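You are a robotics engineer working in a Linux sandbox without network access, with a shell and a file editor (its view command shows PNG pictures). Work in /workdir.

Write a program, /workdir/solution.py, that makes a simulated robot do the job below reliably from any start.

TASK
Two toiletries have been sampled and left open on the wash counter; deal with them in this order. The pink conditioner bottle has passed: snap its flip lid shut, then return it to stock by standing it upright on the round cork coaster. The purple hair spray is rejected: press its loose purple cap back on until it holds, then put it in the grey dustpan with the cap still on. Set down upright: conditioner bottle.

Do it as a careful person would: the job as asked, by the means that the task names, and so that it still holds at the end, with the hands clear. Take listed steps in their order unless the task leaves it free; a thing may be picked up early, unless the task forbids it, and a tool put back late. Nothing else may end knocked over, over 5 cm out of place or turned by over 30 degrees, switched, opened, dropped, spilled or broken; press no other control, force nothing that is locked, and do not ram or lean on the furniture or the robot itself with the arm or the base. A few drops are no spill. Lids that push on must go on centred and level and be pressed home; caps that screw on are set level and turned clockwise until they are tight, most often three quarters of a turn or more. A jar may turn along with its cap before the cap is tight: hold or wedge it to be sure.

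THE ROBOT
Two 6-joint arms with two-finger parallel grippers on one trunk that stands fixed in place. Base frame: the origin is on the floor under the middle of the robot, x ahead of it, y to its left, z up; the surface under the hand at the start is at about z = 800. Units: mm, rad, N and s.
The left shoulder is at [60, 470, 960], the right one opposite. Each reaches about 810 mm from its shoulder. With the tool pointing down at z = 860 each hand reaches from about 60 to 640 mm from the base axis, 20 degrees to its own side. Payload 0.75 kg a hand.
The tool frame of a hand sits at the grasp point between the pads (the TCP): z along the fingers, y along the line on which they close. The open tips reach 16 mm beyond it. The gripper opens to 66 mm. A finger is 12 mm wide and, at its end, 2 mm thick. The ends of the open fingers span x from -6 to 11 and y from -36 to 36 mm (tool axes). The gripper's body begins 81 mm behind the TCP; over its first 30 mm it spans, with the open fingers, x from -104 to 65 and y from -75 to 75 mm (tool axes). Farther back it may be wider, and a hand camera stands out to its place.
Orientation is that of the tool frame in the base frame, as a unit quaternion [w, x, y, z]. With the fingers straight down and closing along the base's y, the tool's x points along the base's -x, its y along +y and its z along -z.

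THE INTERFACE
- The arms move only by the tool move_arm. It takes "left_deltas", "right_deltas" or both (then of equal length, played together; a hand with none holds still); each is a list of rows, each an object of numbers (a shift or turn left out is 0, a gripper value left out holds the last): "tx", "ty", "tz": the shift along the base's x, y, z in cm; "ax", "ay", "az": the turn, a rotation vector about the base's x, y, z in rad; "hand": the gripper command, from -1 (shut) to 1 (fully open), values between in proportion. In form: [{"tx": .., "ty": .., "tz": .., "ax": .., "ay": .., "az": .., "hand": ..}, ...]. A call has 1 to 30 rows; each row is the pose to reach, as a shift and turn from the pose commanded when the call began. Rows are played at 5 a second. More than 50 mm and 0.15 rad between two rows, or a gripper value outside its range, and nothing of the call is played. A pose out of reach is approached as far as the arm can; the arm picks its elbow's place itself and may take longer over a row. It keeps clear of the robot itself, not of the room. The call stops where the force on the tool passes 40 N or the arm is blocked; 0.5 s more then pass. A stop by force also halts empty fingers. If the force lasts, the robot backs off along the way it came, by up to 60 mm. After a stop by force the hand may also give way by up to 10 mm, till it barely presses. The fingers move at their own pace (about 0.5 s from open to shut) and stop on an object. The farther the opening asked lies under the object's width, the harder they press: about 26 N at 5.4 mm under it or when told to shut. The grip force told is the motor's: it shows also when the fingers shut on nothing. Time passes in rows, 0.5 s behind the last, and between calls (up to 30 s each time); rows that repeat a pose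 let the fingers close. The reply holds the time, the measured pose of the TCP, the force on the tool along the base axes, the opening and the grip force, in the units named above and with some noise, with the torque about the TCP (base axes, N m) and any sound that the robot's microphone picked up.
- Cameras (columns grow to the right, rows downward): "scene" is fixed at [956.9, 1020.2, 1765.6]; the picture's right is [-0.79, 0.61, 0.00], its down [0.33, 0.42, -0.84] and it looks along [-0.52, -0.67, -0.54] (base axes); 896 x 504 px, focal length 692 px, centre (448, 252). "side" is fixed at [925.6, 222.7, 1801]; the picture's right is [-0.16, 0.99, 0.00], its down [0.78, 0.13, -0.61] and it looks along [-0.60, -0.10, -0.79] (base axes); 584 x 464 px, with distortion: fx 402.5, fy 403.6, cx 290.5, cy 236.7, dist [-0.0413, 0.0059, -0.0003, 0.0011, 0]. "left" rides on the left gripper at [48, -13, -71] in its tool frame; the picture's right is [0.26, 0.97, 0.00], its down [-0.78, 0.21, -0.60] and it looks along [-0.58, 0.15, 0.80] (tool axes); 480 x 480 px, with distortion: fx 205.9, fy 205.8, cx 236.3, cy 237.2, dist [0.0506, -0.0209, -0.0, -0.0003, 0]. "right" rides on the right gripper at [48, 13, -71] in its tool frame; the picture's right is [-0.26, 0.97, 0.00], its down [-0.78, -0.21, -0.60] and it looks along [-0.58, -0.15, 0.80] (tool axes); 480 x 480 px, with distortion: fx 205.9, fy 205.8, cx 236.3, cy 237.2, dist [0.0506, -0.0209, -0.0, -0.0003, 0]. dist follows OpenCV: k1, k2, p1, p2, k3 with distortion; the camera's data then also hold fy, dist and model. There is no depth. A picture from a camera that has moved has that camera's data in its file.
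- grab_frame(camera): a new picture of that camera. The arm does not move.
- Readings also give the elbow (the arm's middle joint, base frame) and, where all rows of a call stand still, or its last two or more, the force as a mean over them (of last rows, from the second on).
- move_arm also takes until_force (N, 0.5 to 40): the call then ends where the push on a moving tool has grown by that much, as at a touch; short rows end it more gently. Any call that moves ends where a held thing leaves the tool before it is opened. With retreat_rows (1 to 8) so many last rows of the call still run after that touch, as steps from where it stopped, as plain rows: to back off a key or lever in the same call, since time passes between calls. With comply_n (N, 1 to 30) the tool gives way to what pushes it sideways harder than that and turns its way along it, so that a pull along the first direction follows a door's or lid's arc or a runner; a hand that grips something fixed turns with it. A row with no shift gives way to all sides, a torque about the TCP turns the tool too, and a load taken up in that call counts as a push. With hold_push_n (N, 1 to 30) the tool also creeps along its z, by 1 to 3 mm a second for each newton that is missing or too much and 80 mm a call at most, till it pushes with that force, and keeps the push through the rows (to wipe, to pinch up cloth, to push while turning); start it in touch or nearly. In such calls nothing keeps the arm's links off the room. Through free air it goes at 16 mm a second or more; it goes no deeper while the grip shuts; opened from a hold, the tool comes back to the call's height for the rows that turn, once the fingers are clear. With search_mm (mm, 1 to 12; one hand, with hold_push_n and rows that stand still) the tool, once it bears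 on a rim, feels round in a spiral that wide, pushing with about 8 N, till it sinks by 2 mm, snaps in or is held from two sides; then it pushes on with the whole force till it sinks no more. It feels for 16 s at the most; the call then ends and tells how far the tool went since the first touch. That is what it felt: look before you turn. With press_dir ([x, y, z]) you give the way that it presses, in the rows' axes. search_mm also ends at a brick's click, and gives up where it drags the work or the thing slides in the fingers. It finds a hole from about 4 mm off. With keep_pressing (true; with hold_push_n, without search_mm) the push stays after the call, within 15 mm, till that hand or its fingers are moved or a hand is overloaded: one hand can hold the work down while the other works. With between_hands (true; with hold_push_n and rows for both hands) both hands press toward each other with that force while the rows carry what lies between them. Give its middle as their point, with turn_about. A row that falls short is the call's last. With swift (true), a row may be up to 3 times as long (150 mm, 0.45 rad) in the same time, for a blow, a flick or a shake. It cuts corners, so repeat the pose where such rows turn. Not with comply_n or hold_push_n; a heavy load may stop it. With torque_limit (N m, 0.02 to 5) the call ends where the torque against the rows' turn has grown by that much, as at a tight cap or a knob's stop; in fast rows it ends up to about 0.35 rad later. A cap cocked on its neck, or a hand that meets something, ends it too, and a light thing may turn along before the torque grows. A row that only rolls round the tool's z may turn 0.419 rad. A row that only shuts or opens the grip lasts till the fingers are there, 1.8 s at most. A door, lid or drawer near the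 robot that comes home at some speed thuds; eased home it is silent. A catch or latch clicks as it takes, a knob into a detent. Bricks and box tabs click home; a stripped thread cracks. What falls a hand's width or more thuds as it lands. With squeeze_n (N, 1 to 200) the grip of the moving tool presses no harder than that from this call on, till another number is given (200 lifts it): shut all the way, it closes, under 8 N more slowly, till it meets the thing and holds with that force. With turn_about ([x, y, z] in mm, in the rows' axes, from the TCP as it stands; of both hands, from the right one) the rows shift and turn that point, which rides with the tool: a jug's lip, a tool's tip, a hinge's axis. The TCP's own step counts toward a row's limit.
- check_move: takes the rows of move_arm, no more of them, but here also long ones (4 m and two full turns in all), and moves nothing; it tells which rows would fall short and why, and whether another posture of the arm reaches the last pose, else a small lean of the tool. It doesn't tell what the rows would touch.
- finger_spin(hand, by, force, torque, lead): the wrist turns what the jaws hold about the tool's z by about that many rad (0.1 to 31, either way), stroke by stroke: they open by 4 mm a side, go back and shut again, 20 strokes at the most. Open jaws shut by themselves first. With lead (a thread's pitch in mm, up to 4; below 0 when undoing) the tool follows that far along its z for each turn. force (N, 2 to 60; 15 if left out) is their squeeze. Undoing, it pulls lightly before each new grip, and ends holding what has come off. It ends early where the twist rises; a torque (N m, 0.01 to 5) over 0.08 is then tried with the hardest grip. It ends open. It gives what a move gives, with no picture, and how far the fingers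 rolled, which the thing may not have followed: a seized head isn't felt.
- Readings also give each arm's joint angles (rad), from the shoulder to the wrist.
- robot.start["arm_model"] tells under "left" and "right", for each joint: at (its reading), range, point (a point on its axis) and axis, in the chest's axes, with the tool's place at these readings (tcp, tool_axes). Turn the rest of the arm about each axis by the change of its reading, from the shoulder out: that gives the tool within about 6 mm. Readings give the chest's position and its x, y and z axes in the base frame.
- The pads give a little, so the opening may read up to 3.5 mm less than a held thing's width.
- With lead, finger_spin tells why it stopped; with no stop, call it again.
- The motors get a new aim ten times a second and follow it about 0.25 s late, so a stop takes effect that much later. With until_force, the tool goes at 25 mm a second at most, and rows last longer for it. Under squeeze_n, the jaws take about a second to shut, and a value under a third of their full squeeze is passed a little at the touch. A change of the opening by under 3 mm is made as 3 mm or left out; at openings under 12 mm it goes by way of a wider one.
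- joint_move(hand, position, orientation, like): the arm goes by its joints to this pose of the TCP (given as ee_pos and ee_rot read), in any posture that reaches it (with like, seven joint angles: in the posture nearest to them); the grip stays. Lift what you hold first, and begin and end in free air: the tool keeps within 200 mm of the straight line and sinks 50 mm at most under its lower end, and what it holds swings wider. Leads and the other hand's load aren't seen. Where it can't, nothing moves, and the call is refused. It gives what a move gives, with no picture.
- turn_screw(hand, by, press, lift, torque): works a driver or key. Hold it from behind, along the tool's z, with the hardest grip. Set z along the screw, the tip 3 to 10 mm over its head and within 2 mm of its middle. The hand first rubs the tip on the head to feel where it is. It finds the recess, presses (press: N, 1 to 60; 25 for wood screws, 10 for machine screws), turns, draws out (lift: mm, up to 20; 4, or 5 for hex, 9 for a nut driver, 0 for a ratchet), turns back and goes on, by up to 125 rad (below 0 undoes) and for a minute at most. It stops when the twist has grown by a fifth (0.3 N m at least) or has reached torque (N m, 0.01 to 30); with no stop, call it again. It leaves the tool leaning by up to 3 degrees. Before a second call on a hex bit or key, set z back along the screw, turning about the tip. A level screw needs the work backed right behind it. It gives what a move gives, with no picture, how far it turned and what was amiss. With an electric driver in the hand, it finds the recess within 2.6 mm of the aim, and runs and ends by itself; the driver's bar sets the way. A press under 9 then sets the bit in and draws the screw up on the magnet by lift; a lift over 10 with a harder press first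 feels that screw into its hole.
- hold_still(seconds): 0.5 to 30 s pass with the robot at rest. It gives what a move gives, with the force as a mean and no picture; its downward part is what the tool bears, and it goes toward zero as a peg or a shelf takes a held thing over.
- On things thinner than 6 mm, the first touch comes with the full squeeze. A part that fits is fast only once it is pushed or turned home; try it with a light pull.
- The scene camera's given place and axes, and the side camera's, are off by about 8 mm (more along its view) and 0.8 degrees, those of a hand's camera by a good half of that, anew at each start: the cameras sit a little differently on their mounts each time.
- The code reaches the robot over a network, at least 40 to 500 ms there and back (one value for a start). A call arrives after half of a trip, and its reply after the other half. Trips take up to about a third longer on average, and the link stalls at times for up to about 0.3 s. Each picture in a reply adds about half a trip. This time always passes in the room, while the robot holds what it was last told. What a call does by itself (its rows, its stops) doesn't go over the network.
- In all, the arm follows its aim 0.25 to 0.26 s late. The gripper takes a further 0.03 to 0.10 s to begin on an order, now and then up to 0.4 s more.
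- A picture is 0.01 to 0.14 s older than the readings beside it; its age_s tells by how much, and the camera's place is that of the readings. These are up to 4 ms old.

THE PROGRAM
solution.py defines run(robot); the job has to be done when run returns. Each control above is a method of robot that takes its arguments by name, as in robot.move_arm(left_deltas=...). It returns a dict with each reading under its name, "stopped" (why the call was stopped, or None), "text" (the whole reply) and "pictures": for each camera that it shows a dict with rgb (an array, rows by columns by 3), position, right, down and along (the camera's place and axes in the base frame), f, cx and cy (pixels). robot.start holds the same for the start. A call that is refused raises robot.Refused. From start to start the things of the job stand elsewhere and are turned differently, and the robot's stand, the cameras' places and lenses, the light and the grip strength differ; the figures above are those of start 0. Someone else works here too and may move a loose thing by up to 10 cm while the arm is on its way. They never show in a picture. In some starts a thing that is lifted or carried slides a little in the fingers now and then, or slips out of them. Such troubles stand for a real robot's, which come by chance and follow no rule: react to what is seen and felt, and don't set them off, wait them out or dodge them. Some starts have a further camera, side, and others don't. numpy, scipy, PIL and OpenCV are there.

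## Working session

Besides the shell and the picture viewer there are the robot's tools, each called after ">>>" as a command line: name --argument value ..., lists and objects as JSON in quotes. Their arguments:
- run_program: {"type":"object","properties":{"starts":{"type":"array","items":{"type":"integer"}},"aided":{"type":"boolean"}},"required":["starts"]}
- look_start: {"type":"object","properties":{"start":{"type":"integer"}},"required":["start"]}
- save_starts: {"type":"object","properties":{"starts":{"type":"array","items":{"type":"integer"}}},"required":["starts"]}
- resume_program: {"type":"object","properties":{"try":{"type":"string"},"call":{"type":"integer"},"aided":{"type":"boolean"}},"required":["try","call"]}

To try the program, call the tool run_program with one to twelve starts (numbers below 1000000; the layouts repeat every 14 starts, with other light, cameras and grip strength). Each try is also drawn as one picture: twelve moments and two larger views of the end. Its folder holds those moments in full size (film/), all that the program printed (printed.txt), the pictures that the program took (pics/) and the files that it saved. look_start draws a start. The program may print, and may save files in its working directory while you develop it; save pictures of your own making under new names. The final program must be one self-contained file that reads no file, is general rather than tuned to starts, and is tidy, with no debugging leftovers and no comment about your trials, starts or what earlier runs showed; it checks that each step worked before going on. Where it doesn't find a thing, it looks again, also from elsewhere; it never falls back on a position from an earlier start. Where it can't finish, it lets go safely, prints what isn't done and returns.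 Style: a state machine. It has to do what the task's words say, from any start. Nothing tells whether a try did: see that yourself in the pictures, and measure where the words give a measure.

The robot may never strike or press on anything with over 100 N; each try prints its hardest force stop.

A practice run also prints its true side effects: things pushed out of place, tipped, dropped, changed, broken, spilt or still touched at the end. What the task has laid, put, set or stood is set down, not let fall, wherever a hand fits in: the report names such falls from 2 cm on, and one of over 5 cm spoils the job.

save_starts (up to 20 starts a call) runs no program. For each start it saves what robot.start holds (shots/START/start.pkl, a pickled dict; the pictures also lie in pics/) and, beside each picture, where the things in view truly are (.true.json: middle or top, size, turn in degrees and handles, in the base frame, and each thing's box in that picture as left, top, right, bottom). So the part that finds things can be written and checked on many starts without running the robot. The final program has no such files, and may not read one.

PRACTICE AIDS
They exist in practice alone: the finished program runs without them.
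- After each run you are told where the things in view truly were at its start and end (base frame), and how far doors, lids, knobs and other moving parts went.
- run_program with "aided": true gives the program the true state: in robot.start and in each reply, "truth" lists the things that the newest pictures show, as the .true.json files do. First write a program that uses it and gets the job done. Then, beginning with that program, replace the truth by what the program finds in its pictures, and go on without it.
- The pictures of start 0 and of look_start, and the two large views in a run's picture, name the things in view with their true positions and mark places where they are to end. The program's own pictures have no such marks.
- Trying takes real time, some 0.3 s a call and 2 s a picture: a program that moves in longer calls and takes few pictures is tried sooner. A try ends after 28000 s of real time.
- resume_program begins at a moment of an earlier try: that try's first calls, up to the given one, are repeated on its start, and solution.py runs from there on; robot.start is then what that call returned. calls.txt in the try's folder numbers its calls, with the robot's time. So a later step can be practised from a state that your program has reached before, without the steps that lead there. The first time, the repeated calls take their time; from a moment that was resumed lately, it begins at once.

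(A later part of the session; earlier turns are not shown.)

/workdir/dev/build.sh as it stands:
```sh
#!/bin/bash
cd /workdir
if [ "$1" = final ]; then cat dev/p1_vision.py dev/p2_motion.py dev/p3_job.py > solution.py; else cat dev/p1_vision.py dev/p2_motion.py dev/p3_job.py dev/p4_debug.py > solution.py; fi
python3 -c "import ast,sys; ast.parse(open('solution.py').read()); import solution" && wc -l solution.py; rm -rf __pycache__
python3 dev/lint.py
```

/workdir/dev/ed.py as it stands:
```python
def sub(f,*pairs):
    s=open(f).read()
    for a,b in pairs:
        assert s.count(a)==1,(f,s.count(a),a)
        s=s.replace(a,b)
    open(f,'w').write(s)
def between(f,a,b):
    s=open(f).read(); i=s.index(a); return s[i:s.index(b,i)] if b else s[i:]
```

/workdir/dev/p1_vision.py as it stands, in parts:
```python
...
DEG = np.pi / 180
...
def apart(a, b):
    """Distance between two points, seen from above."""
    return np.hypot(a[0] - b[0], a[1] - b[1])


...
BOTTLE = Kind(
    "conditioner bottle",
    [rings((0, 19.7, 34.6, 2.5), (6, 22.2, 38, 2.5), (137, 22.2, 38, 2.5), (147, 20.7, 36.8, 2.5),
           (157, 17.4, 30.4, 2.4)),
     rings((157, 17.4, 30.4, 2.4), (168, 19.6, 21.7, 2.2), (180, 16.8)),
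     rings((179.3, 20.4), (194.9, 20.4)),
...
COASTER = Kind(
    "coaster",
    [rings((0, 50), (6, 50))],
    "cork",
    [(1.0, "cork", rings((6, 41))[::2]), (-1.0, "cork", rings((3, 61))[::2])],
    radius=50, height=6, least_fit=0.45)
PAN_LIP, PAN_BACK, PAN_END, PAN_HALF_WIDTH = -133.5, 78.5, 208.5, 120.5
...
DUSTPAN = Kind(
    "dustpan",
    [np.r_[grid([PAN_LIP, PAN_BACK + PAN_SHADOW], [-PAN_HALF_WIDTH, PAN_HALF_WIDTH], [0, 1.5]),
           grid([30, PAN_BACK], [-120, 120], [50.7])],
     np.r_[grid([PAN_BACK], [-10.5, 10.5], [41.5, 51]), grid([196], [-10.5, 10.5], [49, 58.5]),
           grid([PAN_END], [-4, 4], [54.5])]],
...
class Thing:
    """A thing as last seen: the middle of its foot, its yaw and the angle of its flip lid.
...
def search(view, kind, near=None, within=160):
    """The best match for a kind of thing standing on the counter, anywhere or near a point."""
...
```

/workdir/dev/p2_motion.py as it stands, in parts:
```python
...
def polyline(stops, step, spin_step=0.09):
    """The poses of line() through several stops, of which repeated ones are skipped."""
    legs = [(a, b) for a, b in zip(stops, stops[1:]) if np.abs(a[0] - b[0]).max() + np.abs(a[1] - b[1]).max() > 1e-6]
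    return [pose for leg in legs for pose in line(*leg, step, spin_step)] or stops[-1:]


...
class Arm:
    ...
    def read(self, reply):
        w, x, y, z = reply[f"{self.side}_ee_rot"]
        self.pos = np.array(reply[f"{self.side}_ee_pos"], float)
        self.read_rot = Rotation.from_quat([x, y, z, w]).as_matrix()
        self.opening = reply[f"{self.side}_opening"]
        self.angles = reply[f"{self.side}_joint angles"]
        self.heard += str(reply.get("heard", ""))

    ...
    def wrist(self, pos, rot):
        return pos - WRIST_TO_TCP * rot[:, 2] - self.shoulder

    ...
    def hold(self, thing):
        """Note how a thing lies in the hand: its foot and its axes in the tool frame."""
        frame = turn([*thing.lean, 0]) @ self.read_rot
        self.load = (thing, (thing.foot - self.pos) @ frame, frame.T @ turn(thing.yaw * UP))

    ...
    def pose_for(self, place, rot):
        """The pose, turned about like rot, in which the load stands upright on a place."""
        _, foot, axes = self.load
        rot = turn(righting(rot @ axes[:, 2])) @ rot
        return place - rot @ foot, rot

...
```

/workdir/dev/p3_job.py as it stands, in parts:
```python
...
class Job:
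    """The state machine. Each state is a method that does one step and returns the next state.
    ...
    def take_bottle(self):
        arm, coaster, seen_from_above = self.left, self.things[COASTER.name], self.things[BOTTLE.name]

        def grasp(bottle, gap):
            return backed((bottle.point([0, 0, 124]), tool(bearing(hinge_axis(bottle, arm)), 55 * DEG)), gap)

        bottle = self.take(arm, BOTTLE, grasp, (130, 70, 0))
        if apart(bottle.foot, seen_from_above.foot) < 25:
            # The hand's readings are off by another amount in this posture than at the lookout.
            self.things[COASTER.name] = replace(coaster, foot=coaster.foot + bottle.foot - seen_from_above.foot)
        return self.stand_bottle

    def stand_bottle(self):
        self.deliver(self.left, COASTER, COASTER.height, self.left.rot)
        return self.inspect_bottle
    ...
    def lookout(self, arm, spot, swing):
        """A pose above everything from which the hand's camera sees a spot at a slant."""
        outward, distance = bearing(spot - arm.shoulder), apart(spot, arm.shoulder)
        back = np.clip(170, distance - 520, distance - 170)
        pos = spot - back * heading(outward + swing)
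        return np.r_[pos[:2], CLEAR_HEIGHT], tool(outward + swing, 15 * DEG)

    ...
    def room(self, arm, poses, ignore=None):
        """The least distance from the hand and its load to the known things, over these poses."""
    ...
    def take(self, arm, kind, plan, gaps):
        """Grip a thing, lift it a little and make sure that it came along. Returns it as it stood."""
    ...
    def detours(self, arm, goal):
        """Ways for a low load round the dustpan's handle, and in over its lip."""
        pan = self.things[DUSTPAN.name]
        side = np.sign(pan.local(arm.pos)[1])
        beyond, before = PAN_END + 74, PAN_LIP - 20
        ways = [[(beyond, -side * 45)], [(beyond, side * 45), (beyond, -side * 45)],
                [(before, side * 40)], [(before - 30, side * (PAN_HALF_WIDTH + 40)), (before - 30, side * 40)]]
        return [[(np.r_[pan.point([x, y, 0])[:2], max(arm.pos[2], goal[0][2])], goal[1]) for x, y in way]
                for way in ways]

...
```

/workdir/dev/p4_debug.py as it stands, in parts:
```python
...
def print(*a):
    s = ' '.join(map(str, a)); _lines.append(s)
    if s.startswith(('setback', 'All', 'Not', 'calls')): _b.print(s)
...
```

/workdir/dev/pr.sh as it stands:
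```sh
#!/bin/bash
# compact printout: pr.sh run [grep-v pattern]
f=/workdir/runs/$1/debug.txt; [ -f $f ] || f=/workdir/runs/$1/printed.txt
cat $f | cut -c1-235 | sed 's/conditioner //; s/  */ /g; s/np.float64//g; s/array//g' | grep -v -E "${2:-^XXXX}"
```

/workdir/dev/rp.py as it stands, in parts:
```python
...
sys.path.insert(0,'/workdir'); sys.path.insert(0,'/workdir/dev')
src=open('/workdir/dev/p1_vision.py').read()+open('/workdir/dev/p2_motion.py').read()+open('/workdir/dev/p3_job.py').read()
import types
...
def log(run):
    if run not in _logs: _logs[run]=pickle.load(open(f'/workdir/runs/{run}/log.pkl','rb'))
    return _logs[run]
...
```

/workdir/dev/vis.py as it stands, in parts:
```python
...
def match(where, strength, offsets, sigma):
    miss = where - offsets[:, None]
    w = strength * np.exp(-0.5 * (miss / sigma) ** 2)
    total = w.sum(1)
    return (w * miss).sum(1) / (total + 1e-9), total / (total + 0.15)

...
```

```bash
cd /workdir; dev/pr.sh 028_start5004 | sed -n '1,/take_bottle/p' | grep -E 'see (dust|coast)|see bottle' | tail -4 | cut -c1-200; cd dev; cat > t48.py <<'EOF'
from rp import *
run='028_start5004'
e=log(run)[61]
class R: start=dict(e[3],pictures={'scene':0})
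j=Job(R); arm=j.left
import re
txt=open(f'/workdir/runs/{run}/debug.txt').read()
m=re.search(r'see dustpan \[(.*?)\] yaw (\d+)',txt); pan=Thing(DUSTPAN,np.array(m[1].split(),float),float(m[2])*DEG)
m=re.search(r'see coaster \[(.*?)\]',txt); co=Thing(COASTER,np.array(m[1].split(),float))
j.things={DUSTPAN.name:pan,COASTER.name:co}
arm.lean=np.array([0.4,3.1])*DEG
arm.hold(Thing(BOTTLE,np.array([487.4,167.1,818.5]),-179*DEG,0,np.array([-0.4,3.1])*DEG))
for off in ([0,0,0],[15,20,0]):
    goal=arm.pose_for(np.r_[co.foot[:2],824]+off,arm.rot)
    print('ends',j.room(arm,[arm.pose]),j.room(arm,[goal]))
    for vias in [[],*j.detours(arm,goal)]:
        stops=[arm.pose,*vias,goal]
        print([v[0] for v in vias],[np.linalg.norm(arm.wrist(*s)).round() for s in stops],j.room(arm,polyline(stops,12)))
EOF
python3 t48.py
```

```text
 35 see bottle [472.8 154.6 801. ] yaw 178 lid 4.1 lean [2. 1.3] fit 0.81 col 0.89 true [481. 169. 897.] err [ -8.2 -14.4 1.5] tilt 0 yaw 0 lid -0.0
 36 see bottle [473.4 154.2 803.9] yaw 178 lid 0.0 lean [1.7 1. ] fit 0.81 col 0.90 true [481. 169. 897.] err [ -7.6 -14.8 4.4] tilt 0 yaw 0 lid -0.0
 40 see coaster [287.6 202.2 803.8] yaw 0 lid 0.0 lean [1.7 1. ] fit 0.85 col 1.00 true [300. 220. 803.] err [-12.4 -17.8 3.8] tilt 0
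 46 see dustpan [358. 20.1 796.3] yaw 87 lid 0.0 lean [2.9 0.5] fit 0.72 col 0.83 true [370. 30. 805.] err [-12. -9.9 -3.7] tilt None
ends 34.99080327589117 45.53598700064534
[] [np.float64(457.0), np.float64(266.0)] -11.30046442577218
[array([327.8, 304.6, 950.3])] [np.float64(457.0), np.float64(288.0), np.float64(266.0)] -9.163851132427627
[array([417.7, 299.9, 950.3]), array([327.8, 304.6, 950.3])] [np.float64(457.0), np.float64(373.0), np.float64(288.0), np.float64(266.0)] 26.696880813104528
[array([ 389.9, -135.3,  950.3])] [np.float64(457.0), np.float64(560.0), np.float64(266.0)] -7.69566165604486
[array([ 508.7, -171.5,  950.3]), array([ 388.3, -165.2,  950.3])] [np.float64(457.0), np.float64(663.0), np.float64(583.0), np.float64(266.0)] -6.973874976626607
ends 34.99080327589117 31.680047787311338
[] [np.float64(457.0), np.float64(273.0)] -11.261980602856283
[array([327.8, 304.6, 950.3])] [np.float64(457.0), np.float64(288.0), np.float64(273.0)] -9.163851132427627
[array([417.7, 299.9, 950.3]), array([327.8, 304.6, 950.3])] [np.float64(457.0), np.float64(373.0), np.float64(288.0), np.float64(273.0)] 23.957086123229942
[array([ 389.9, -135.3,  950.3])] [np.float64(457.0), np.float64(560.0), np.float64(273.0)] -7.69566165604486
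[array([ 508.7, -171.5,  950.3]), array([ 388.3, -165.2,  950.3])] [np.float64(457.0), np.float64(663.0), np.float64(583.0), np.float64(273.0)] -7.445122708851612
```

```bash
cd /workdir; ls shots | head -3; ls shots/0/pics; python3 - <<'EOF'
import json,glob,numpy as np
seen=set()
for s in range(14):
    T={}
    for f in glob.glob(f'shots/{s}/pics/*.true.json')+glob.glob(f'shots/{s+14}/pics/*.true.json')+glob.glob(f'shots/{s+28}/pics/*.true.json'):
        d=json.load(open(f)); d=d if isinstance(d,list) else d.get('things',d)
        for t in d: T[t['name']+('_top' if 'top' in t else '')]=t
    p=np.array(T['dustpan_top']['top'])
    print(s,p,[(n,(np.array(t.get('centre',t.get('top')))-p).round().tolist(),t.get('size'),t.get('yaw')) for n,t in T.items() if n not in('dustpan','dustpan_top','lid','hair spray can','coaster','conditioner bottle','conditioner bottle flip lid') and 'drawer' not in n and 'plug' not in n])
EOF
```

```text
0
1
10
000_left.json
000_left.png
000_left.true.json
000_right.json
000_right.png
000_right.true.json
000_scene.json
000_scene.png
000_scene.true.json
000_side.json
000_side.png
000_side.true.json
0 [420. -70. 805.] []
1 [370. -70. 805.] []
2 [420. 130. 805.] []
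3 [370. -70. 805.] []
4 [420. -20. 805.] []
5 [420. -70. 805.] []
6 [370.  30. 805.] [('hairbrush', [206.0, 283.0, 15.0], [159.0, 66.0, 40.0], -42.0)]
7 [370. -20. 805.] []
8 [370. -70. 805.] []
9 [420. -20. 805.] []
10 [370.  80. 805.] []
11 [420. -20. 805.] []
12 [370.  30. 805.] []
13 [370. -20. 805.] []
```

```bash
cd /workdir/dev; python3 - <<'EOF'
from ed import sub
sub('p3_job.py',
("""        arm, coaster, seen_from_above = self.left, self.things[COASTER.name], self.things[BOTTLE.name]
""", """        arm, seen_from_above = self.left, self.things[BOTTLE.name]
"""),
("""        bottle = self.take(arm, BOTTLE, grasp, (130, 70, 0))
        if apart(bottle.foot, seen_from_above.foot) < 25:
            # The hand's readings are off by another amount in this posture than at the lookout.
            self.things[COASTER.name] = replace(coaster, foot=coaster.foot + bottle.foot - seen_from_above.foot)
""", """        # The hand's readings are off by another amount in this posture than at the lookout.
        offset = self.take(arm, BOTTLE, grasp, (130, 70, 0)).foot - seen_from_above.foot
        if np.hypot(*offset[:2]) < 32:
            for name in (COASTER.name, DUSTPAN.name):
                self.things[name] = replace(self.things[name], foot=self.things[name].foot + offset)
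"""),
("beyond, before = PAN_END + 74, PAN_LIP - 20", "beyond, before = PAN_END + 76, PAN_LIP - 20"),
("[[(beyond, -side * 45)], [(beyond, side * 45), (beyond, -side * 45)],", "[[(beyond, -side * 55)], [(beyond, side * 55), (beyond, -side * 55)],"))
EOF
python3 t48.py; cd ..; python3 - <<'EOF'
# offsets between lookout and grasp postures, and the errors that remain for coaster / dustpan
import re,glob,numpy as np
R=[]
for f in sorted(glob.glob('runs/02[128]_*/debug.txt')):
    st=None; E={}
    for l in open(f):
        if re.match(r'^[a-z_]+$',l.strip()): st=l.strip()
        m=re.search(r'(see|held) (\w+).* err \[(.*?)\]',l)
        if m:
            k=(st,m[2]); 
            if st=='take_bottle' and m[1]=='held': continue
            E[k]=np.array(m[3].split(),float)
        if st=='stand_bottle' and 'grip' in l: break
    try: off=E['take_bottle','conditioner']-E['inspect_bottle','conditioner']; end=E['stand_bottle','conditioner']
    except KeyError: continue
    R.append(np.r_[np.hypot(*off[:2]),np.hypot(*(E['inspect_bottle','coaster']+off-end)[:2]),np.hypot(*(E['inspect_bottle','coaster']-end)[:2]),np.hypot(*(E['inspect_bottle','dustpan']+off-end)[:2]),np.hypot(*(E['inspect_bottle','dustpan']-end)[:2]),off[2]])
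R=np.array(R); np.set_printoptions(precision=1,suppress=True)
print(len(R)); print('offset | coaster with, without | pan with, without | dz'); print(R.mean(0)); print(R.max(0)); print(np.sort(R[:,0])[-8:])
EOF
```

```text
ends 34.99080327589117 45.53598700064534
[] [np.float64(457.0), np.float64(266.0)] -11.30046442577218
[array([318. , 307.1, 950.3])] [np.float64(457.0), np.float64(279.0), np.float64(266.0)] -11.875987720823575
[array([427.8, 301.3, 950.3]), array([318. , 307.1, 950.3])] [np.float64(457.0), np.float64(383.0), np.float64(279.0), np.float64(266.0)] 28.650822322008025
[array([ 389.9, -135.3,  950.3])] [np.float64(457.0), np.float64(560.0), np.float64(266.0)] -7.69566165604486
[array([ 508.7, -171.5,  950.3]), array([ 388.3, -165.2,  950.3])] [np.float64(457.0), np.float64(663.0), np.float64(583.0), np.float64(266.0)] -6.973874976626607
ends 34.99080327589117 31.680047787311338
[] [np.float64(457.0), np.float64(273.0)] -11.261980602856283
[array([318. , 307.1, 950.3])] [np.float64(457.0), np.float64(279.0), np.float64(273.0)] -11.875987720823575
[array([427.8, 301.3, 950.3]), array([318. , 307.1, 950.3])] [np.float64(457.0), np.float64(383.0), np.float64(279.0), np.float64(273.0)] 28.235831563493107
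[array([ 389.9, -135.3,  950.3])] [np.float64(457.0), np.float64(560.0), np.float64(273.0)] -7.69566165604486
[array([ 508.7, -171.5,  950.3]), array([ 388.3, -165.2,  950.3])] [np.float64(457.0), np.float64(663.0), np.float64(583.0), np.float64(273.0)] -7.445122708851612
36
offset | coaster with, without | pan with, without | dz
[11.2  4.7 14.7  5.5 11.9 -1.5]
[23.  15.7 26.3 11.  22.2 11.9]
[16.7 17.2 19.2 20.8 20.8 21.4 22.6 23. ]
```

```bash
cd /workdir; cat dev/lint.py; for i in 1_vision 2_motion 3_job; do cp dev/p$i.py dev/p${i%%_*}_v029.py; done; dev/build.sh final; awk 'length>120{print FILENAME": "FNR}' solution.py; grep -nE "open\(|pickle|truth|imwrite|start [0-9]|TODO|debug" solution.py; grep -n "print(" solution.py; tail -5 solution.py; md5sum solution.py
```

```text
import ast,builtins,symtable,sys
src=open('/workdir/solution.py').read().split('# ================= DEBUG')[0]
top=symtable.symtable(src,'s','exec'); G={s.get_name() for s in top.get_symbols() if s.is_assigned() or s.is_imported() or s.is_namespace()}
used=set()
def walk(t):
    for s in t.get_symbols():
        n=s.get_name()
        if s.is_referenced() and (s.is_global() or t is top): used.add(n)
        if t.get_type()=='function' or str(t.get_type()).lower().endswith('function'):
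            if s.is_local() and n in G: print('shadow',t.get_name(),n)
            if s.is_global() and n not in G and not hasattr(builtins,n): print('undefined',t.get_name(),n)

    for c in t.get_children(): walk(c)
walk(top)
print('unused globals',G-used-{'run'})
tree=ast.parse(src)
attrs={n.attr for n in ast.walk(tree) if isinstance(n,ast.Attribute) and isinstance(n.ctx,ast.Load)}
for c in tree.body:
    if isinstance(c,ast.ClassDef):
        defs={f.name for f in c.body if isinstance(f,ast.FunctionDef)}|{f.target.id for f in c.body if isinstance(f,ast.AnnAssign)}
        sets={n.attr for n in ast.walk(c) if isinstance(n,ast.Attribute) and isinstance(n.ctx,ast.Store) and getattr(n.value,'id','')=='self'}
        for n in ast.walk(c):
            if isinstance(n,ast.Attribute) and getattr(n.value,'id','')=='self' and n.attr not in defs|sets: print('no attr',c.name,n.attr)
        for d in defs|sets:
            if d not in attrs and not d.startswith('__'): print('unused member',c.name,d)
for i,l in enumerate(src.split('\n')):
    if len(l)>120: print('long',i+1)
1400 solution.py
unused globals set()
903:        print("Not done: " + "; ".join(missing) if missing else "All done.")
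908:            print(state.__name__)
913:                print("setback:", trouble)
926:            print("setback:", trouble)
1092:            print(trouble)
        self.set_down(arm, (pos, rot))


def run(robot):
    Job(robot).run()
cf077adb4a67a65ac2f642acf08bfbc2  solution.py
```

>>> run_program --starts '[200004,200005,200006,200007,200008,200009,200010,200011,200012,200013,200014,200015]'

```text
start 200004: the program ran to its end; ended at 174 s after 166 calls; force stops 0; side effects: none; picture: runs/029_start200004/film.png
truly, at the start (base frame, mm): conditioner bottle flip lid middle [565.0, 70.0, 1012.0], turned to 120.0 degrees (shut 0.0, open 150.0); conditioner bottle middle [530.0, 70.0, 897.0], turned -90.0 degrees; coaster middle [350.0, 120.0, 803.0], turned -90.0 degrees; hair spray can middle [437.0, -367.0, 877.0], turned -88.0 degrees; dustpan top [420.0, -70.0, 805.0], turned -90.0 degrees; lid middle [340.0, -280.0, 821.0], turned -90.0 degrees; dustpan middle [420.0, -32.0, 832.0], turned -90.0 degrees
truly, at the end (base frame, mm): conditioner bottle flip lid middle [352.0, 113.0, 1006.0], turned to -0.0 degrees (shut 0.0, open 150.0); conditioner bottle middle [353.0, 113.0, 903.0], turned -87.0 degrees; coaster middle [350.0, 120.0, 803.0], turned -90.0 degrees; hair spray can middle [423.0, -60.0, 881.0], turned -44.0 degrees; dustpan top [420.0, -70.0, 805.0], turned -90.0 degrees; lid middle [423.0, -60.0, 948.0], turned -54.0 degrees; dustpan middle [420.0, -32.0, 832.0], turned -90.0 degrees
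truly, parts that move: conditioner bottle flip lid turns from 0 (shut) to 150 (open) degrees: 120 at the start, -0 to 121.3 on the way, -0 at the end; top left vanity drawer slides from 0 (shut) to 465 (open) mm: 0 at the start, 0 to 0 on the way, 0 at the end; second left vanity drawer slides from 0 (shut) to 465 (open) mm: 0 at the start, 0 to 0 on the way, 0 at the end
inspect_bottle
tip_lid
snap_lid
inspect_bottle
take_bottle
stand_bottle
inspect_bottle
inspect_spray
take_cap
fit_cap
press_cap
inspect_spray
take_can
bin_can
inspect_spray
All done.

start 200005: the program ran to its end; ended at 187 s after 169 calls; force stops 0; side effects: none; picture: runs/029_start200005/film.png
truly, at the start (base frame, mm): conditioner bottle flip lid middle [515.0, 70.0, 1012.0], turned to 120.0 degrees (shut 0.0, open 150.0); conditioner bottle middle [480.0, 70.0, 897.0], turned -90.0 degrees; coaster middle [300.0, 120.0, 803.0], turned -90.0 degrees; hair spray can middle [295.0, -378.0, 877.0], turned 127.0 degrees; dustpan top [370.0, -70.0, 805.0], turned -90.0 degrees; lid middle [290.0, -280.0, 821.0], turned -90.0 degrees; dustpan middle [370.0, -32.0, 832.0], turned -90.0 degrees
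truly, at the end (base frame, mm): conditioner bottle flip lid middle [294.0, 120.0, 1006.0], turned to -0.0 degrees (shut 0.0, open 150.0); conditioner bottle middle [294.0, 120.0, 903.0], turned -94.0 degrees; coaster middle [301.0, 120.0, 803.0], turned -90.0 degrees; hair spray can middle [367.0, -66.0, 881.0], turned 149.0 degrees; dustpan top [370.0, -70.0, 805.0], turned -90.0 degrees; lid middle [367.0, -66.0, 948.0], turned -10.0 degrees; dustpan middle [370.0, -32.0, 832.0], turned -90.0 degrees
truly, parts that move: conditioner bottle flip lid turns from 0 (shut) to 150 (open) degrees: 120 at the start, -0 to 120 on the way, -0 at the end; top left vanity drawer slides from 0 (shut) to 465 (open) mm: 0 at the start, 0 to 0 on the way, 0 at the end; second left vanity drawer slides from 0 (shut) to 465 (open) mm: 0 at the start, 0 to 0 on the way, 0 at the end
inspect_bottle
tip_lid
snap_lid
inspect_bottle
take_bottle
stand_bottle
inspect_bottle
inspect_spray
take_cap
fit_cap
press_cap
inspect_spray
take_can
bin_can
inspect_spray
All done.

start 200006: the program ran to its end; ended at 249 s after 170 calls; force stops 0; side effects: none; picture: runs/029_start200006/film.png
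truly, at the start (base frame, mm): conditioner bottle flip lid middle [565.0, 270.0, 1012.0], turned to 120.0 degrees (shut 0.0, open 150.0); conditioner bottle middle [530.0, 270.0, 897.0], turned -90.0 degrees; coaster middle [350.0, 320.0, 803.0], turned -90.0 degrees; hair spray can middle [442.0, -159.0, 877.0], turned 61.0 degrees; dustpan top [420.0, 130.0, 805.0], turned -90.0 degrees
truly, at the end (base frame, mm): conditioner bottle flip lid middle [353.0, 317.0, 1006.0], turned to -0.0 degrees (shut 0.0, open 150.0); conditioner bottle middle [354.0, 317.0, 903.0], turned -86.0 degrees; coaster middle [351.0, 320.0, 803.0], turned -90.0 degrees; hair spray can middle [421.0, 134.0, 881.0], turned 78.0 degrees; dustpan top [420.0, 130.0, 805.0], turned -90.0 degrees
truly, parts that move: conditioner bottle flip lid turns from 0 (shut) to 150 (open) degrees: 120 at the start, -0 to 120.7 on the way, -0 at the end; top left vanity drawer slides from 0 (shut) to 465 (open) mm: 0 at the start, 0 to 0 on the way, 0 at the end; second left vanity drawer slides from 0 (shut) to 465 (open) mm: 0 at the start, 0 to 0 on the way, 0 at the end
inspect_bottle
tip_lid
snap_lid
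inspect_bottle
take_bottle
stand_bottle
inspect_bottle
inspect_spray
take_cap
fit_cap
press_cap
inspect_spray
take_can
bin_can
inspect_spray
All done.

start 200007: the program ran to its end; ended at 222 s after 201 calls; force stops 0; side effects: none; picture: runs/029_start200007/film.png
truly, at the start (base frame, mm): conditioner bottle flip lid middle [515.0, 70.0, 1012.0], turned to 120.0 degrees (shut 0.0, open 150.0); conditioner bottle middle [480.0, 70.0, 897.0], turned -90.0 degrees; coaster middle [300.0, 120.0, 803.0], turned -90.0 degrees; hair spray can middle [417.0, -340.0, 877.0], turned 152.0 degrees; dustpan top [370.0, -70.0, 805.0], turned -90.0 degrees; lid middle [290.0, -280.0, 821.0], turned -90.0 degrees; dustpan middle [370.0, -32.0, 832.0], turned -90.0 degrees
truly, at the end (base frame, mm): conditioner bottle flip lid middle [292.0, 120.0, 1006.0], turned to -0.0 degrees (shut 0.0, open 150.0); conditioner bottle middle [292.0, 120.0, 903.0], turned -92.0 degrees; coaster middle [300.0, 120.0, 803.0], turned -90.0 degrees; hair spray can middle [360.0, -58.0, 881.0], turned 178.0 degrees; dustpan top [370.0, -70.0, 805.0], turned -90.0 degrees; lid middle [360.0, -57.0, 948.0], turned -112.0 degrees; dustpan middle [370.0, -32.0, 832.0], turned -90.0 degrees
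truly, parts that move: conditioner bottle flip lid turns from 0 (shut) to 150 (open) degrees: 120 at the start, -0 to 120 on the way, -0 at the end; top left vanity drawer slides from 0 (shut) to 465 (open) mm: 0 at the start, 0 to 0 on the way, 0 at the end; second left vanity drawer slides from 0 (shut) to 465 (open) mm: 0 at the start, 0 to 0 on the way, 0 at the end; pop-up plug slides from 0 (shut) to 11 (open) mm: -0 at the start, -0 to -0 on the way, -0 at the end
inspect_bottle
tip_lid
snap_lid
inspect_bottle
take_bottle
stand_bottle
inspect_bottle
inspect_spray
take_cap
fit_cap
press_cap
inspect_spray
take_can
bin_can
setback: the load has slid in the fingers
inspect_spray
take_can
bin_can
inspect_spray
All done.

start 200008: the program ran to its end; ended at 215 s after 163 calls; force stops 0; side effects: none; picture: runs/029_start200008/film.png
truly, at the start (base frame, mm): conditioner bottle flip lid middle [565.0, 120.0, 1012.0], turned to 120.0 degrees (shut 0.0, open 150.0); conditioner bottle middle [530.0, 120.0, 897.0], turned -90.0 degrees; coaster middle [350.0, 170.0, 803.0], turned -90.0 degrees; hair spray can middle [418.0, -204.0, 877.0], turned -2.0 degrees; dustpan top [420.0, -20.0, 805.0], turned -90.0 degrees; lid middle [340.0, -230.0, 821.0], turned -90.0 degrees; dustpan middle [420.0, 18.0, 832.0], turned -90.0 degrees
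truly, at the end (base frame, mm): conditioner bottle flip lid middle [347.0, 168.0, 1006.0], turned to -0.0 degrees (shut 0.0, open 150.0); conditioner bottle middle [347.0, 168.0, 903.0], turned -90.0 degrees; coaster middle [350.0, 170.0, 803.0], turned -90.0 degrees; hair spray can middle [433.0, -19.0, 881.0], turned 23.0 degrees; dustpan top [420.0, -20.0, 805.0], turned -90.0 degrees; lid middle [433.0, -19.0, 948.0], turned -78.0 degrees; dustpan middle [420.0, 18.0, 832.0], turned -90.0 degrees
truly, parts that move: conditioner bottle flip lid turns from 0 (shut) to 150 (open) degrees: 120 at the start, -0 to 120.3 on the way, -0 at the end; top left vanity drawer slides from 0 (shut) to 465 (open) mm: 0 at the start, 0 to 0 on the way, 0 at the end; second left vanity drawer slides from 0 (shut) to 465 (open) mm: 0 at the start, 0 to 0 on the way, 0 at the end
inspect_bottle
tip_lid
snap_lid
inspect_bottle
take_bottle
stand_bottle
inspect_bottle
inspect_spray
take_cap
fit_cap
press_cap
inspect_spray
take_can
bin_can
inspect_spray
All done.

start 200009: the program ran to its end; ended at 204 s after 164 calls; force stops 0; side effects: none; picture: runs/029_start200009/film.png
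truly, at the start (base frame, mm): conditioner bottle flip lid middle [565.0, 70.0, 1012.0], turned to 120.0 degrees (shut 0.0, open 150.0); conditioner bottle middle [530.0, 70.0, 897.0], turned -90.0 degrees; coaster middle [350.0, 120.0, 803.0], turned -90.0 degrees; hair spray can middle [422.0, -358.0, 877.0], turned -20.0 degrees; dustpan top [420.0, -70.0, 805.0], turned -90.0 degrees; lid middle [340.0, -280.0, 821.0], turned -90.0 degrees; dustpan middle [420.0, -32.0, 832.0], turned -90.0 degrees
truly, at the end (base frame, mm): conditioner bottle flip lid middle [353.0, 119.0, 1006.0], turned to -0.0 degrees (shut 0.0, open 150.0); conditioner bottle middle [353.0, 119.0, 903.0], turned -88.0 degrees; coaster middle [350.0, 120.0, 803.0], turned -90.0 degrees; hair spray can middle [418.0, -63.0, 881.0], turned 21.0 degrees; dustpan top [420.0, -70.0, 805.0], turned -90.0 degrees; lid middle [418.0, -62.0, 948.0], turned -46.0 degrees; dustpan middle [420.0, -32.0, 832.0], turned -90.0 degrees
truly, parts that move: conditioner bottle flip lid turns from 0 (shut) to 150 (open) degrees: 120 at the start, -0 to 121.1 on the way, -0 at the end; top left vanity drawer slides from 0 (shut) to 465 (open) mm: 0 at the start, 0 to 0 on the way, 0 at the end; second left vanity drawer slides from 0 (shut) to 465 (open) mm: 0 at the start, 0 to 0 on the way, 0 at the end
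inspect_bottle
tip_lid
snap_lid
inspect_bottle
take_bottle
stand_bottle
inspect_bottle
inspect_spray
take_cap
fit_cap
press_cap
inspect_spray
take_can
bin_can
inspect_spray
All done.

start 200010: the program ran to its end; ended at 174 s after 169 calls; force stops 0; side effects: none; picture: runs/029_start200010/film.png
truly, at the start (base frame, mm): conditioner bottle flip lid middle [515.0, 170.0, 1012.0], turned to 120.0 degrees (shut 0.0, open 150.0); conditioner bottle middle [480.0, 170.0, 897.0], turned -90.0 degrees; coaster middle [300.0, 220.0, 803.0], turned -90.0 degrees; hair spray can middle [410.0, -209.0, 877.0], turned 57.0 degrees; dustpan top [370.0, 30.0, 805.0], turned -90.0 degrees; lid middle [290.0, -180.0, 821.0], turned -90.0 degrees; dustpan middle [370.0, 68.0, 832.0], turned -90.0 degrees; hairbrush middle [576.0, 313.0, 820.0], turned -42.0 degrees
truly, at the end (base frame, mm): conditioner bottle flip lid middle [296.0, 214.0, 1006.0], turned to -0.0 degrees (shut 0.0, open 150.0); conditioner bottle middle [297.0, 214.0, 903.0], turned -88.0 degrees; coaster middle [301.0, 220.0, 803.0], turned -90.0 degrees; hair spray can middle [358.0, 38.0, 881.0], turned 88.0 degrees; dustpan top [370.0, 30.0, 805.0], turned -90.0 degrees; lid middle [358.0, 39.0, 948.0], turned -66.0 degrees; dustpan middle [370.0, 68.0, 832.0], turned -90.0 degrees; hairbrush middle [576.0, 313.0, 820.0], turned -42.0 degrees
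truly, parts that move: conditioner bottle flip lid turns from 0 (shut) to 150 (open) degrees: 120 at the start, -0 to 121.1 on the way, -0 at the end; top left vanity drawer slides from 0 (shut) to 465 (open) mm: 0 at the start, 0 to 0 on the way, 0 at the end; pop-up plug slides from 0 (shut) to 11 (open) mm: -0 at the start, -0 to -0 on the way, -0 at the end; second left vanity drawer slides from 0 (shut) to 465 (open) mm: 0 at the start, 0 to 0 on the way, 0 at the end
inspect_bottle
tip_lid
snap_lid
inspect_bottle
take_bottle
stand_bottle
inspect_bottle
inspect_spray
take_cap
fit_cap
press_cap
inspect_spray
take_can
bin_can
inspect_spray
All done.

start 200011: the program ran to its end; ended at 235 s after 164 calls; force stops 0; side effects: none; picture: runs/029_start200011/film.png
truly, at the start (base frame, mm): conditioner bottle flip lid middle [515.0, 120.0, 1012.0], turned to 120.0 degrees (shut 0.0, open 150.0); conditioner bottle middle [480.0, 120.0, 897.0], turned -90.0 degrees; coaster middle [300.0, 170.0, 803.0], turned -90.0 degrees; hair spray can middle [369.0, -343.0, 877.0], turned -137.0 degrees; dustpan top [370.0, -20.0, 805.0], turned -90.0 degrees; lid middle [290.0, -230.0, 821.0], turned -90.0 degrees; dustpan middle [370.0, 18.0, 832.0], turned -90.0 degrees
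truly, at the end (base frame, mm): conditioner bottle flip lid middle [301.0, 165.0, 1006.0], turned to -0.0 degrees (shut 0.0, open 150.0); conditioner bottle middle [301.0, 165.0, 903.0], turned -87.0 degrees; coaster middle [301.0, 169.0, 803.0], turned -90.0 degrees; hair spray can middle [383.0, -15.0, 881.0], turned -101.0 degrees; dustpan top [370.0, -20.0, 805.0], turned -90.0 degrees; lid middle [383.0, -15.0, 948.0], turned -56.0 degrees; dustpan middle [370.0, 18.0, 832.0], turned -90.0 degrees
truly, parts that move: conditioner bottle flip lid turns from 0 (shut) to 150 (open) degrees: 120 at the start, -0 to 122.1 on the way, -0 at the end; top left vanity drawer slides from 0 (shut) to 465 (open) mm: 0 at the start, 0 to 0 on the way, 0 at the end; second left vanity drawer slides from 0 (shut) to 465 (open) mm: 0 at the start, 0 to 0 on the way, 0 at the end
inspect_bottle
tip_lid
snap_lid
inspect_bottle
take_bottle
stand_bottle
inspect_bottle
inspect_spray
take_cap
fit_cap
press_cap
inspect_spray
take_can
bin_can
inspect_spray
All done.

start 200012: the program ran to its end; ended at 230 s after 173 calls; force stops 0; side effects: none; picture: runs/029_start200012/film.png
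truly, at the start (base frame, mm): conditioner bottle flip lid middle [515.0, 70.0, 1012.0], turned to 120.0 degrees (shut 0.0, open 150.0); conditioner bottle middle [480.0, 70.0, 897.0], turned -90.0 degrees; coaster middle [300.0, 120.0, 803.0], turned -90.0 degrees; hair spray can middle [414.0, -394.0, 877.0], turned 173.0 degrees; dustpan top [370.0, -70.0, 805.0], turned -90.0 degrees; lid middle [290.0, -280.0, 821.0], turned -90.0 degrees; dustpan middle [370.0, -32.0, 832.0], turned -90.0 degrees
truly, at the end (base frame, mm): conditioner bottle flip lid middle [301.0, 120.0, 1006.0], turned to -0.0 degrees (shut 0.0, open 150.0); conditioner bottle middle [301.0, 120.0, 903.0], turned -88.0 degrees; coaster middle [301.0, 119.0, 803.0], turned -90.0 degrees; hair spray can middle [352.0, -53.0, 881.0], turned -138.0 degrees; dustpan top [370.0, -70.0, 805.0], turned -90.0 degrees; lid middle [352.0, -53.0, 948.0], turned -58.0 degrees; dustpan middle [370.0, -32.0, 832.0], turned -90.0 degrees
truly, parts that move: conditioner bottle flip lid turns from 0 (shut) to 150 (open) degrees: 120 at the start, -0 to 120 on the way, -0 at the end; top left vanity drawer slides from 0 (shut) to 465 (open) mm: 0 at the start, 0 to 0 on the way, 0 at the end; second left vanity drawer slides from 0 (shut) to 465 (open) mm: 0 at the start, 0 to 0 on the way, 0 at the end; pop-up plug slides from 0 (shut) to 11 (open) mm: -0 at the start, -0 to -0 on the way, -0 at the end
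inspect_bottle
tip_lid
snap_lid
inspect_bottle
take_bottle
stand_bottle
inspect_bottle
inspect_spray
take_cap
fit_cap
press_cap
inspect_spray
take_can
bin_can
inspect_spray
All done.

start 200013: the program ran to its end; ended at 187 s after 167 calls; force stops 0; side effects: none; picture: runs/029_start200013/film.png
truly, at the start (base frame, mm): conditioner bottle flip lid middle [565.0, 120.0, 1012.0], turned to 120.0 degrees (shut 0.0, open 150.0); conditioner bottle middle [530.0, 120.0, 897.0], turned -90.0 degrees; coaster middle [350.0, 170.0, 803.0], turned -90.0 degrees; hair spray can middle [479.0, -303.0, 877.0], turned 177.0 degrees; dustpan top [420.0, -20.0, 805.0], turned -90.0 degrees; lid middle [340.0, -230.0, 821.0], turned -90.0 degrees; dustpan middle [420.0, 18.0, 832.0], turned -90.0 degrees
truly, at the end (base frame, mm): conditioner bottle flip lid middle [341.0, 167.0, 1006.0], turned to -0.0 degrees (shut 0.0, open 150.0); conditioner bottle middle [341.0, 167.0, 903.0], turned -92.0 degrees; coaster middle [350.0, 170.0, 803.0], turned -90.0 degrees; hair spray can middle [414.0, -8.0, 881.0], turned -141.0 degrees; dustpan top [420.0, -20.0, 805.0], turned -90.0 degrees; lid middle [414.0, -7.0, 948.0], turned -76.0 degrees; dustpan middle [420.0, 18.0, 832.0], turned -90.0 degrees
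truly, parts that move: conditioner bottle flip lid turns from 0 (shut) to 150 (open) degrees: 120 at the start, -0 to 121.1 on the way, -0 at the end; top left vanity drawer slides from 0 (shut) to 465 (open) mm: 0 at the start, 0 to 0 on the way, 0 at the end; second left vanity drawer slides from 0 (shut) to 465 (open) mm: 0 at the start, 0 to 0 on the way, 0 at the end; pop-up plug slides from 0 (shut) to 11 (open) mm: -0 at the start, -0 to -0 on the way, -0 at the end
inspect_bottle
tip_lid
snap_lid
inspect_bottle
take_bottle
stand_bottle
inspect_bottle
inspect_spray
take_cap
fit_cap
press_cap
inspect_spray
take_can
bin_can
inspect_spray
All done.

start 200014: the program ran to its end; ended at 190 s after 165 calls; force stops 0; side effects: none; picture: runs/029_start200014/film.png
truly, at the start (base frame, mm): conditioner bottle flip lid middle [515.0, 220.0, 1012.0], turned to 120.0 degrees (shut 0.0, open 150.0); conditioner bottle middle [480.0, 220.0, 897.0], turned -90.0 degrees; coaster middle [300.0, 270.0, 803.0], turned -90.0 degrees; hair spray can middle [373.0, -170.0, 877.0], turned -39.0 degrees; dustpan top [370.0, 80.0, 805.0], turned -90.0 degrees; dustpan middle [370.0, 118.0, 832.0], turned -90.0 degrees
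truly, at the end (base frame, mm): conditioner bottle flip lid middle [305.0, 269.0, 1006.0], turned to -0.0 degrees (shut 0.0, open 150.0); conditioner bottle middle [305.0, 269.0, 903.0], turned -88.0 degrees; coaster middle [301.0, 269.0, 803.0], turned -90.0 degrees; hair spray can middle [377.0, 79.0, 881.0], turned -11.0 degrees; dustpan top [370.0, 80.0, 805.0], turned -90.0 degrees; lid middle [377.0, 80.0, 948.0], turned -24.0 degrees; dustpan middle [370.0, 118.0, 832.0], turned -90.0 degrees
truly, parts that move: conditioner bottle flip lid turns from 0 (shut) to 150 (open) degrees: 120 at the start, -0 to 120.1 on the way, -0 at the end; top left vanity drawer slides from 0 (shut) to 465 (open) mm: 0 at the start, 0 to 0 on the way, 0 at the end; second left vanity drawer slides from 0 (shut) to 465 (open) mm: 0 at the start, 0 to 0 on the way, 0 at the end
inspect_bottle
tip_lid
snap_lid
inspect_bottle
take_bottle
stand_bottle
inspect_bottle
inspect_spray
take_cap
fit_cap
press_cap
inspect_spray
take_can
bin_can
inspect_spray
All done.

start 200015: the program ran to its end; ended at 200 s after 166 calls; force stops 0; side effects: none; picture: runs/029_start200015/film.png
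truly, at the start (base frame, mm): conditioner bottle flip lid middle [565.0, 120.0, 1012.0], turned to 120.0 degrees (shut 0.0, open 150.0); conditioner bottle middle [530.0, 120.0, 897.0], turned -90.0 degrees; coaster middle [350.0, 170.0, 803.0], turned -90.0 degrees; hair spray can middle [424.0, -344.0, 877.0], turned -33.0 degrees; dustpan top [420.0, -20.0, 805.0], turned -90.0 degrees; lid middle [340.0, -230.0, 821.0], turned -90.0 degrees; dustpan middle [420.0, 18.0, 832.0], turned -90.0 degrees
truly, at the end (base frame, mm): conditioner bottle flip lid middle [346.0, 173.0, 1006.0], turned to -0.0 degrees (shut 0.0, open 150.0); conditioner bottle middle [347.0, 172.0, 903.0], turned -91.0 degrees; coaster middle [350.0, 169.0, 803.0], turned -90.0 degrees; hair spray can middle [421.0, -16.0, 881.0], turned 10.0 degrees; dustpan top [420.0, -20.0, 805.0], turned -90.0 degrees; lid middle [421.0, -16.0, 948.0], turned -57.0 degrees; dustpan middle [420.0, 18.0, 832.0], turned -90.0 degrees
truly, parts that move: conditioner bottle flip lid turns from 0 (shut) to 150 (open) degrees: 120 at the start, -0 to 120 on the way, -0 at the end; top left vanity drawer slides from 0 (shut) to 465 (open) mm: 0 at the start, 0 to 0 on the way, 0 at the end; second left vanity drawer slides from 0 (shut) to 465 (open) mm: 0 at the start, 0 to 0 on the way, 0 at the end
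inspect_bottle
tip_lid
snap_lid
inspect_bottle
take_bottle
stand_bottle
inspect_bottle
inspect_spray
take_cap
fit_cap
press_cap
inspect_spray
take_can
bin_can
inspect_spray
All done.
```

View /workdir/runs/029_start200006/film.png

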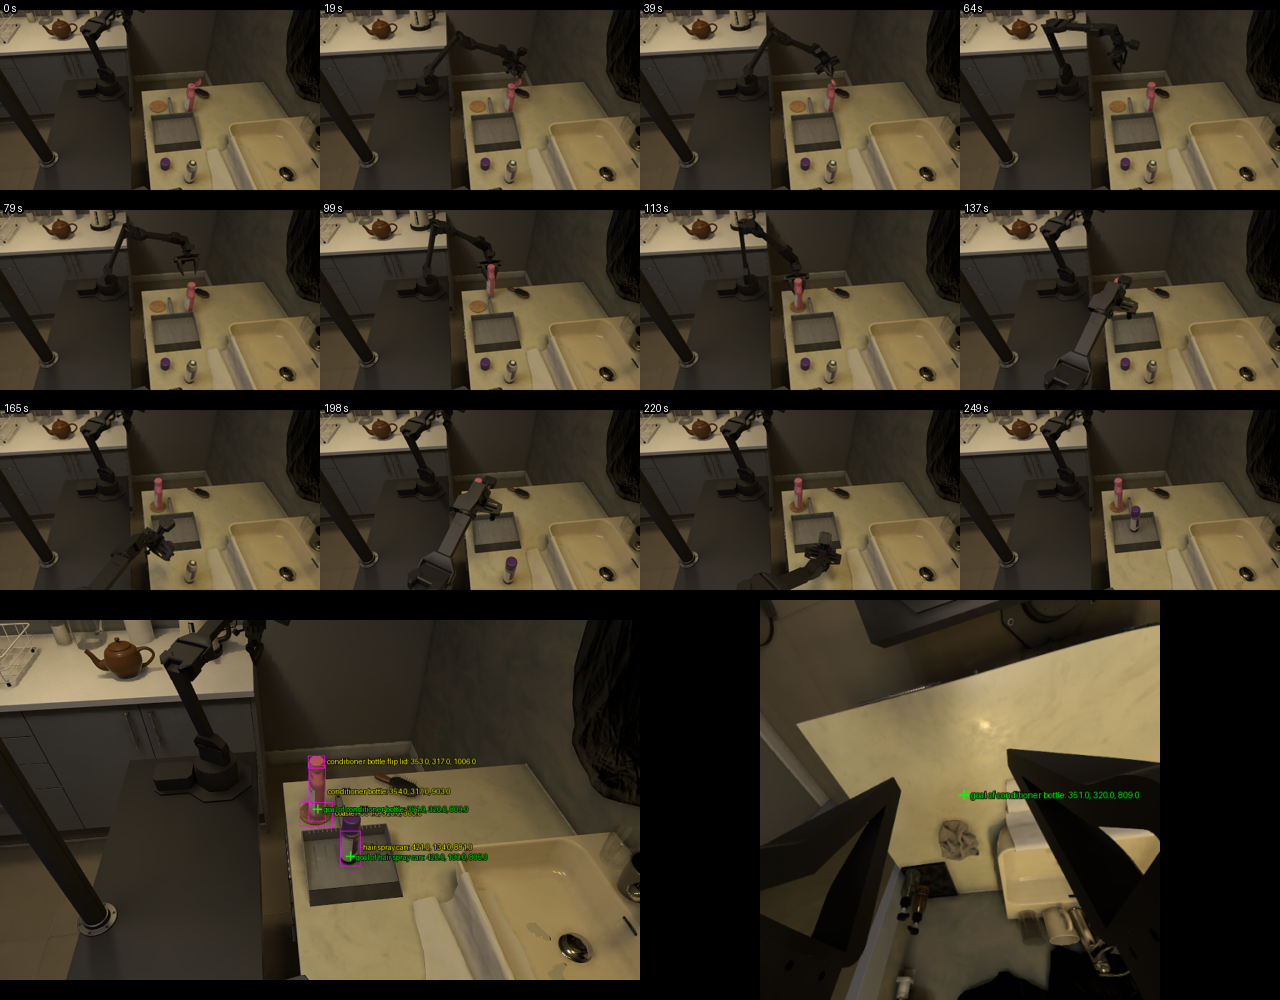

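View /workdir/runs/029_start200007/film.png

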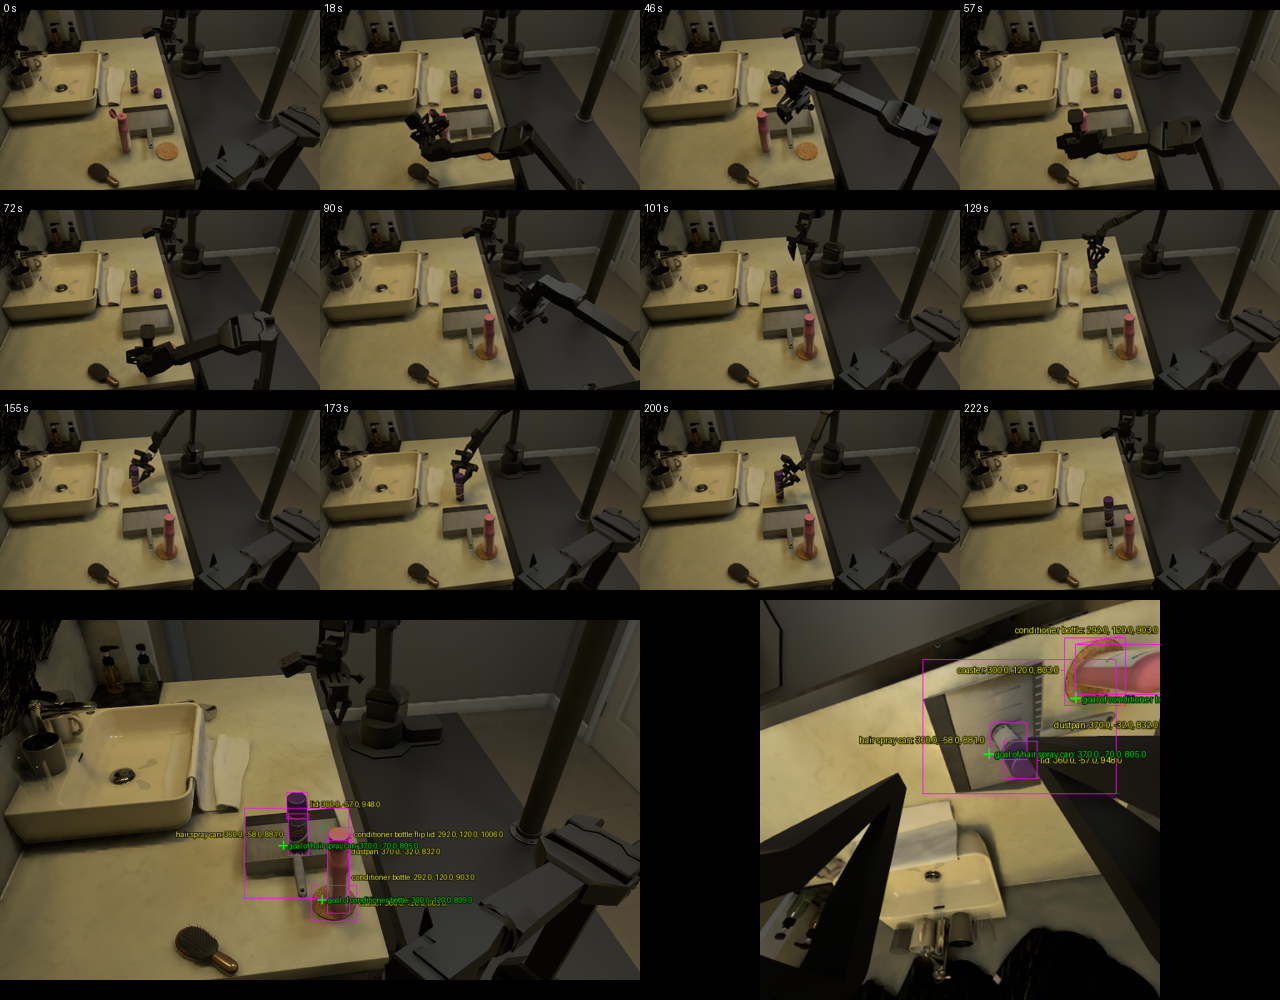

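```bash
cd /workdir; ls runs/029_start200006 runs/029_start200006/film; ls runs/029_start200006/pics | tail -5; head -5 runs/029_start200006/calls.txt; grep -il snap runs/029_*/calls.txt | wc -l
```

```text
runs/029_start200006:
calls.txt
film
film.png
pics
printed.txt
solution.py

runs/029_start200006/film:
00_0s.png
01_19s.png
02_39s.png
03_64s.png
04_79s.png
05_99s.png
06_113s.png
07_137s.png
08_165s.png
09_198s.png
10_220s.png
11_249s.png
183_side.png
192_right.json
192_right.png
193_right.json
193_right.png
1 0.2 s grab_frame
2 0.8 s grab_frame
3 5.9 s move_arm
4 6.3 s grab_frame
5 9.0 s move_arm
0
```

```bash
cd /workdir; python3 - <<'EOF'
import cv2,glob,numpy as np
fs=sorted(glob.glob('runs/029_start200006/pics/*_right.png'),key=lambda f:int(f.split('/')[-1].split('_')[0]))[-4:]
print(fs)
ims=[np.uint8(255*(cv2.imread(f)/255.)**.65) for f in fs]
cv2.imwrite('dev/s.png',np.vstack([np.hstack(ims[:2]),np.hstack(ims[2:])]))
EOF
```

```text
['runs/029_start200006/pics/177_right.png', 'runs/029_start200006/pics/181_right.png', 'runs/029_start200006/pics/192_right.png', 'runs/029_start200006/pics/193_right.png']
```

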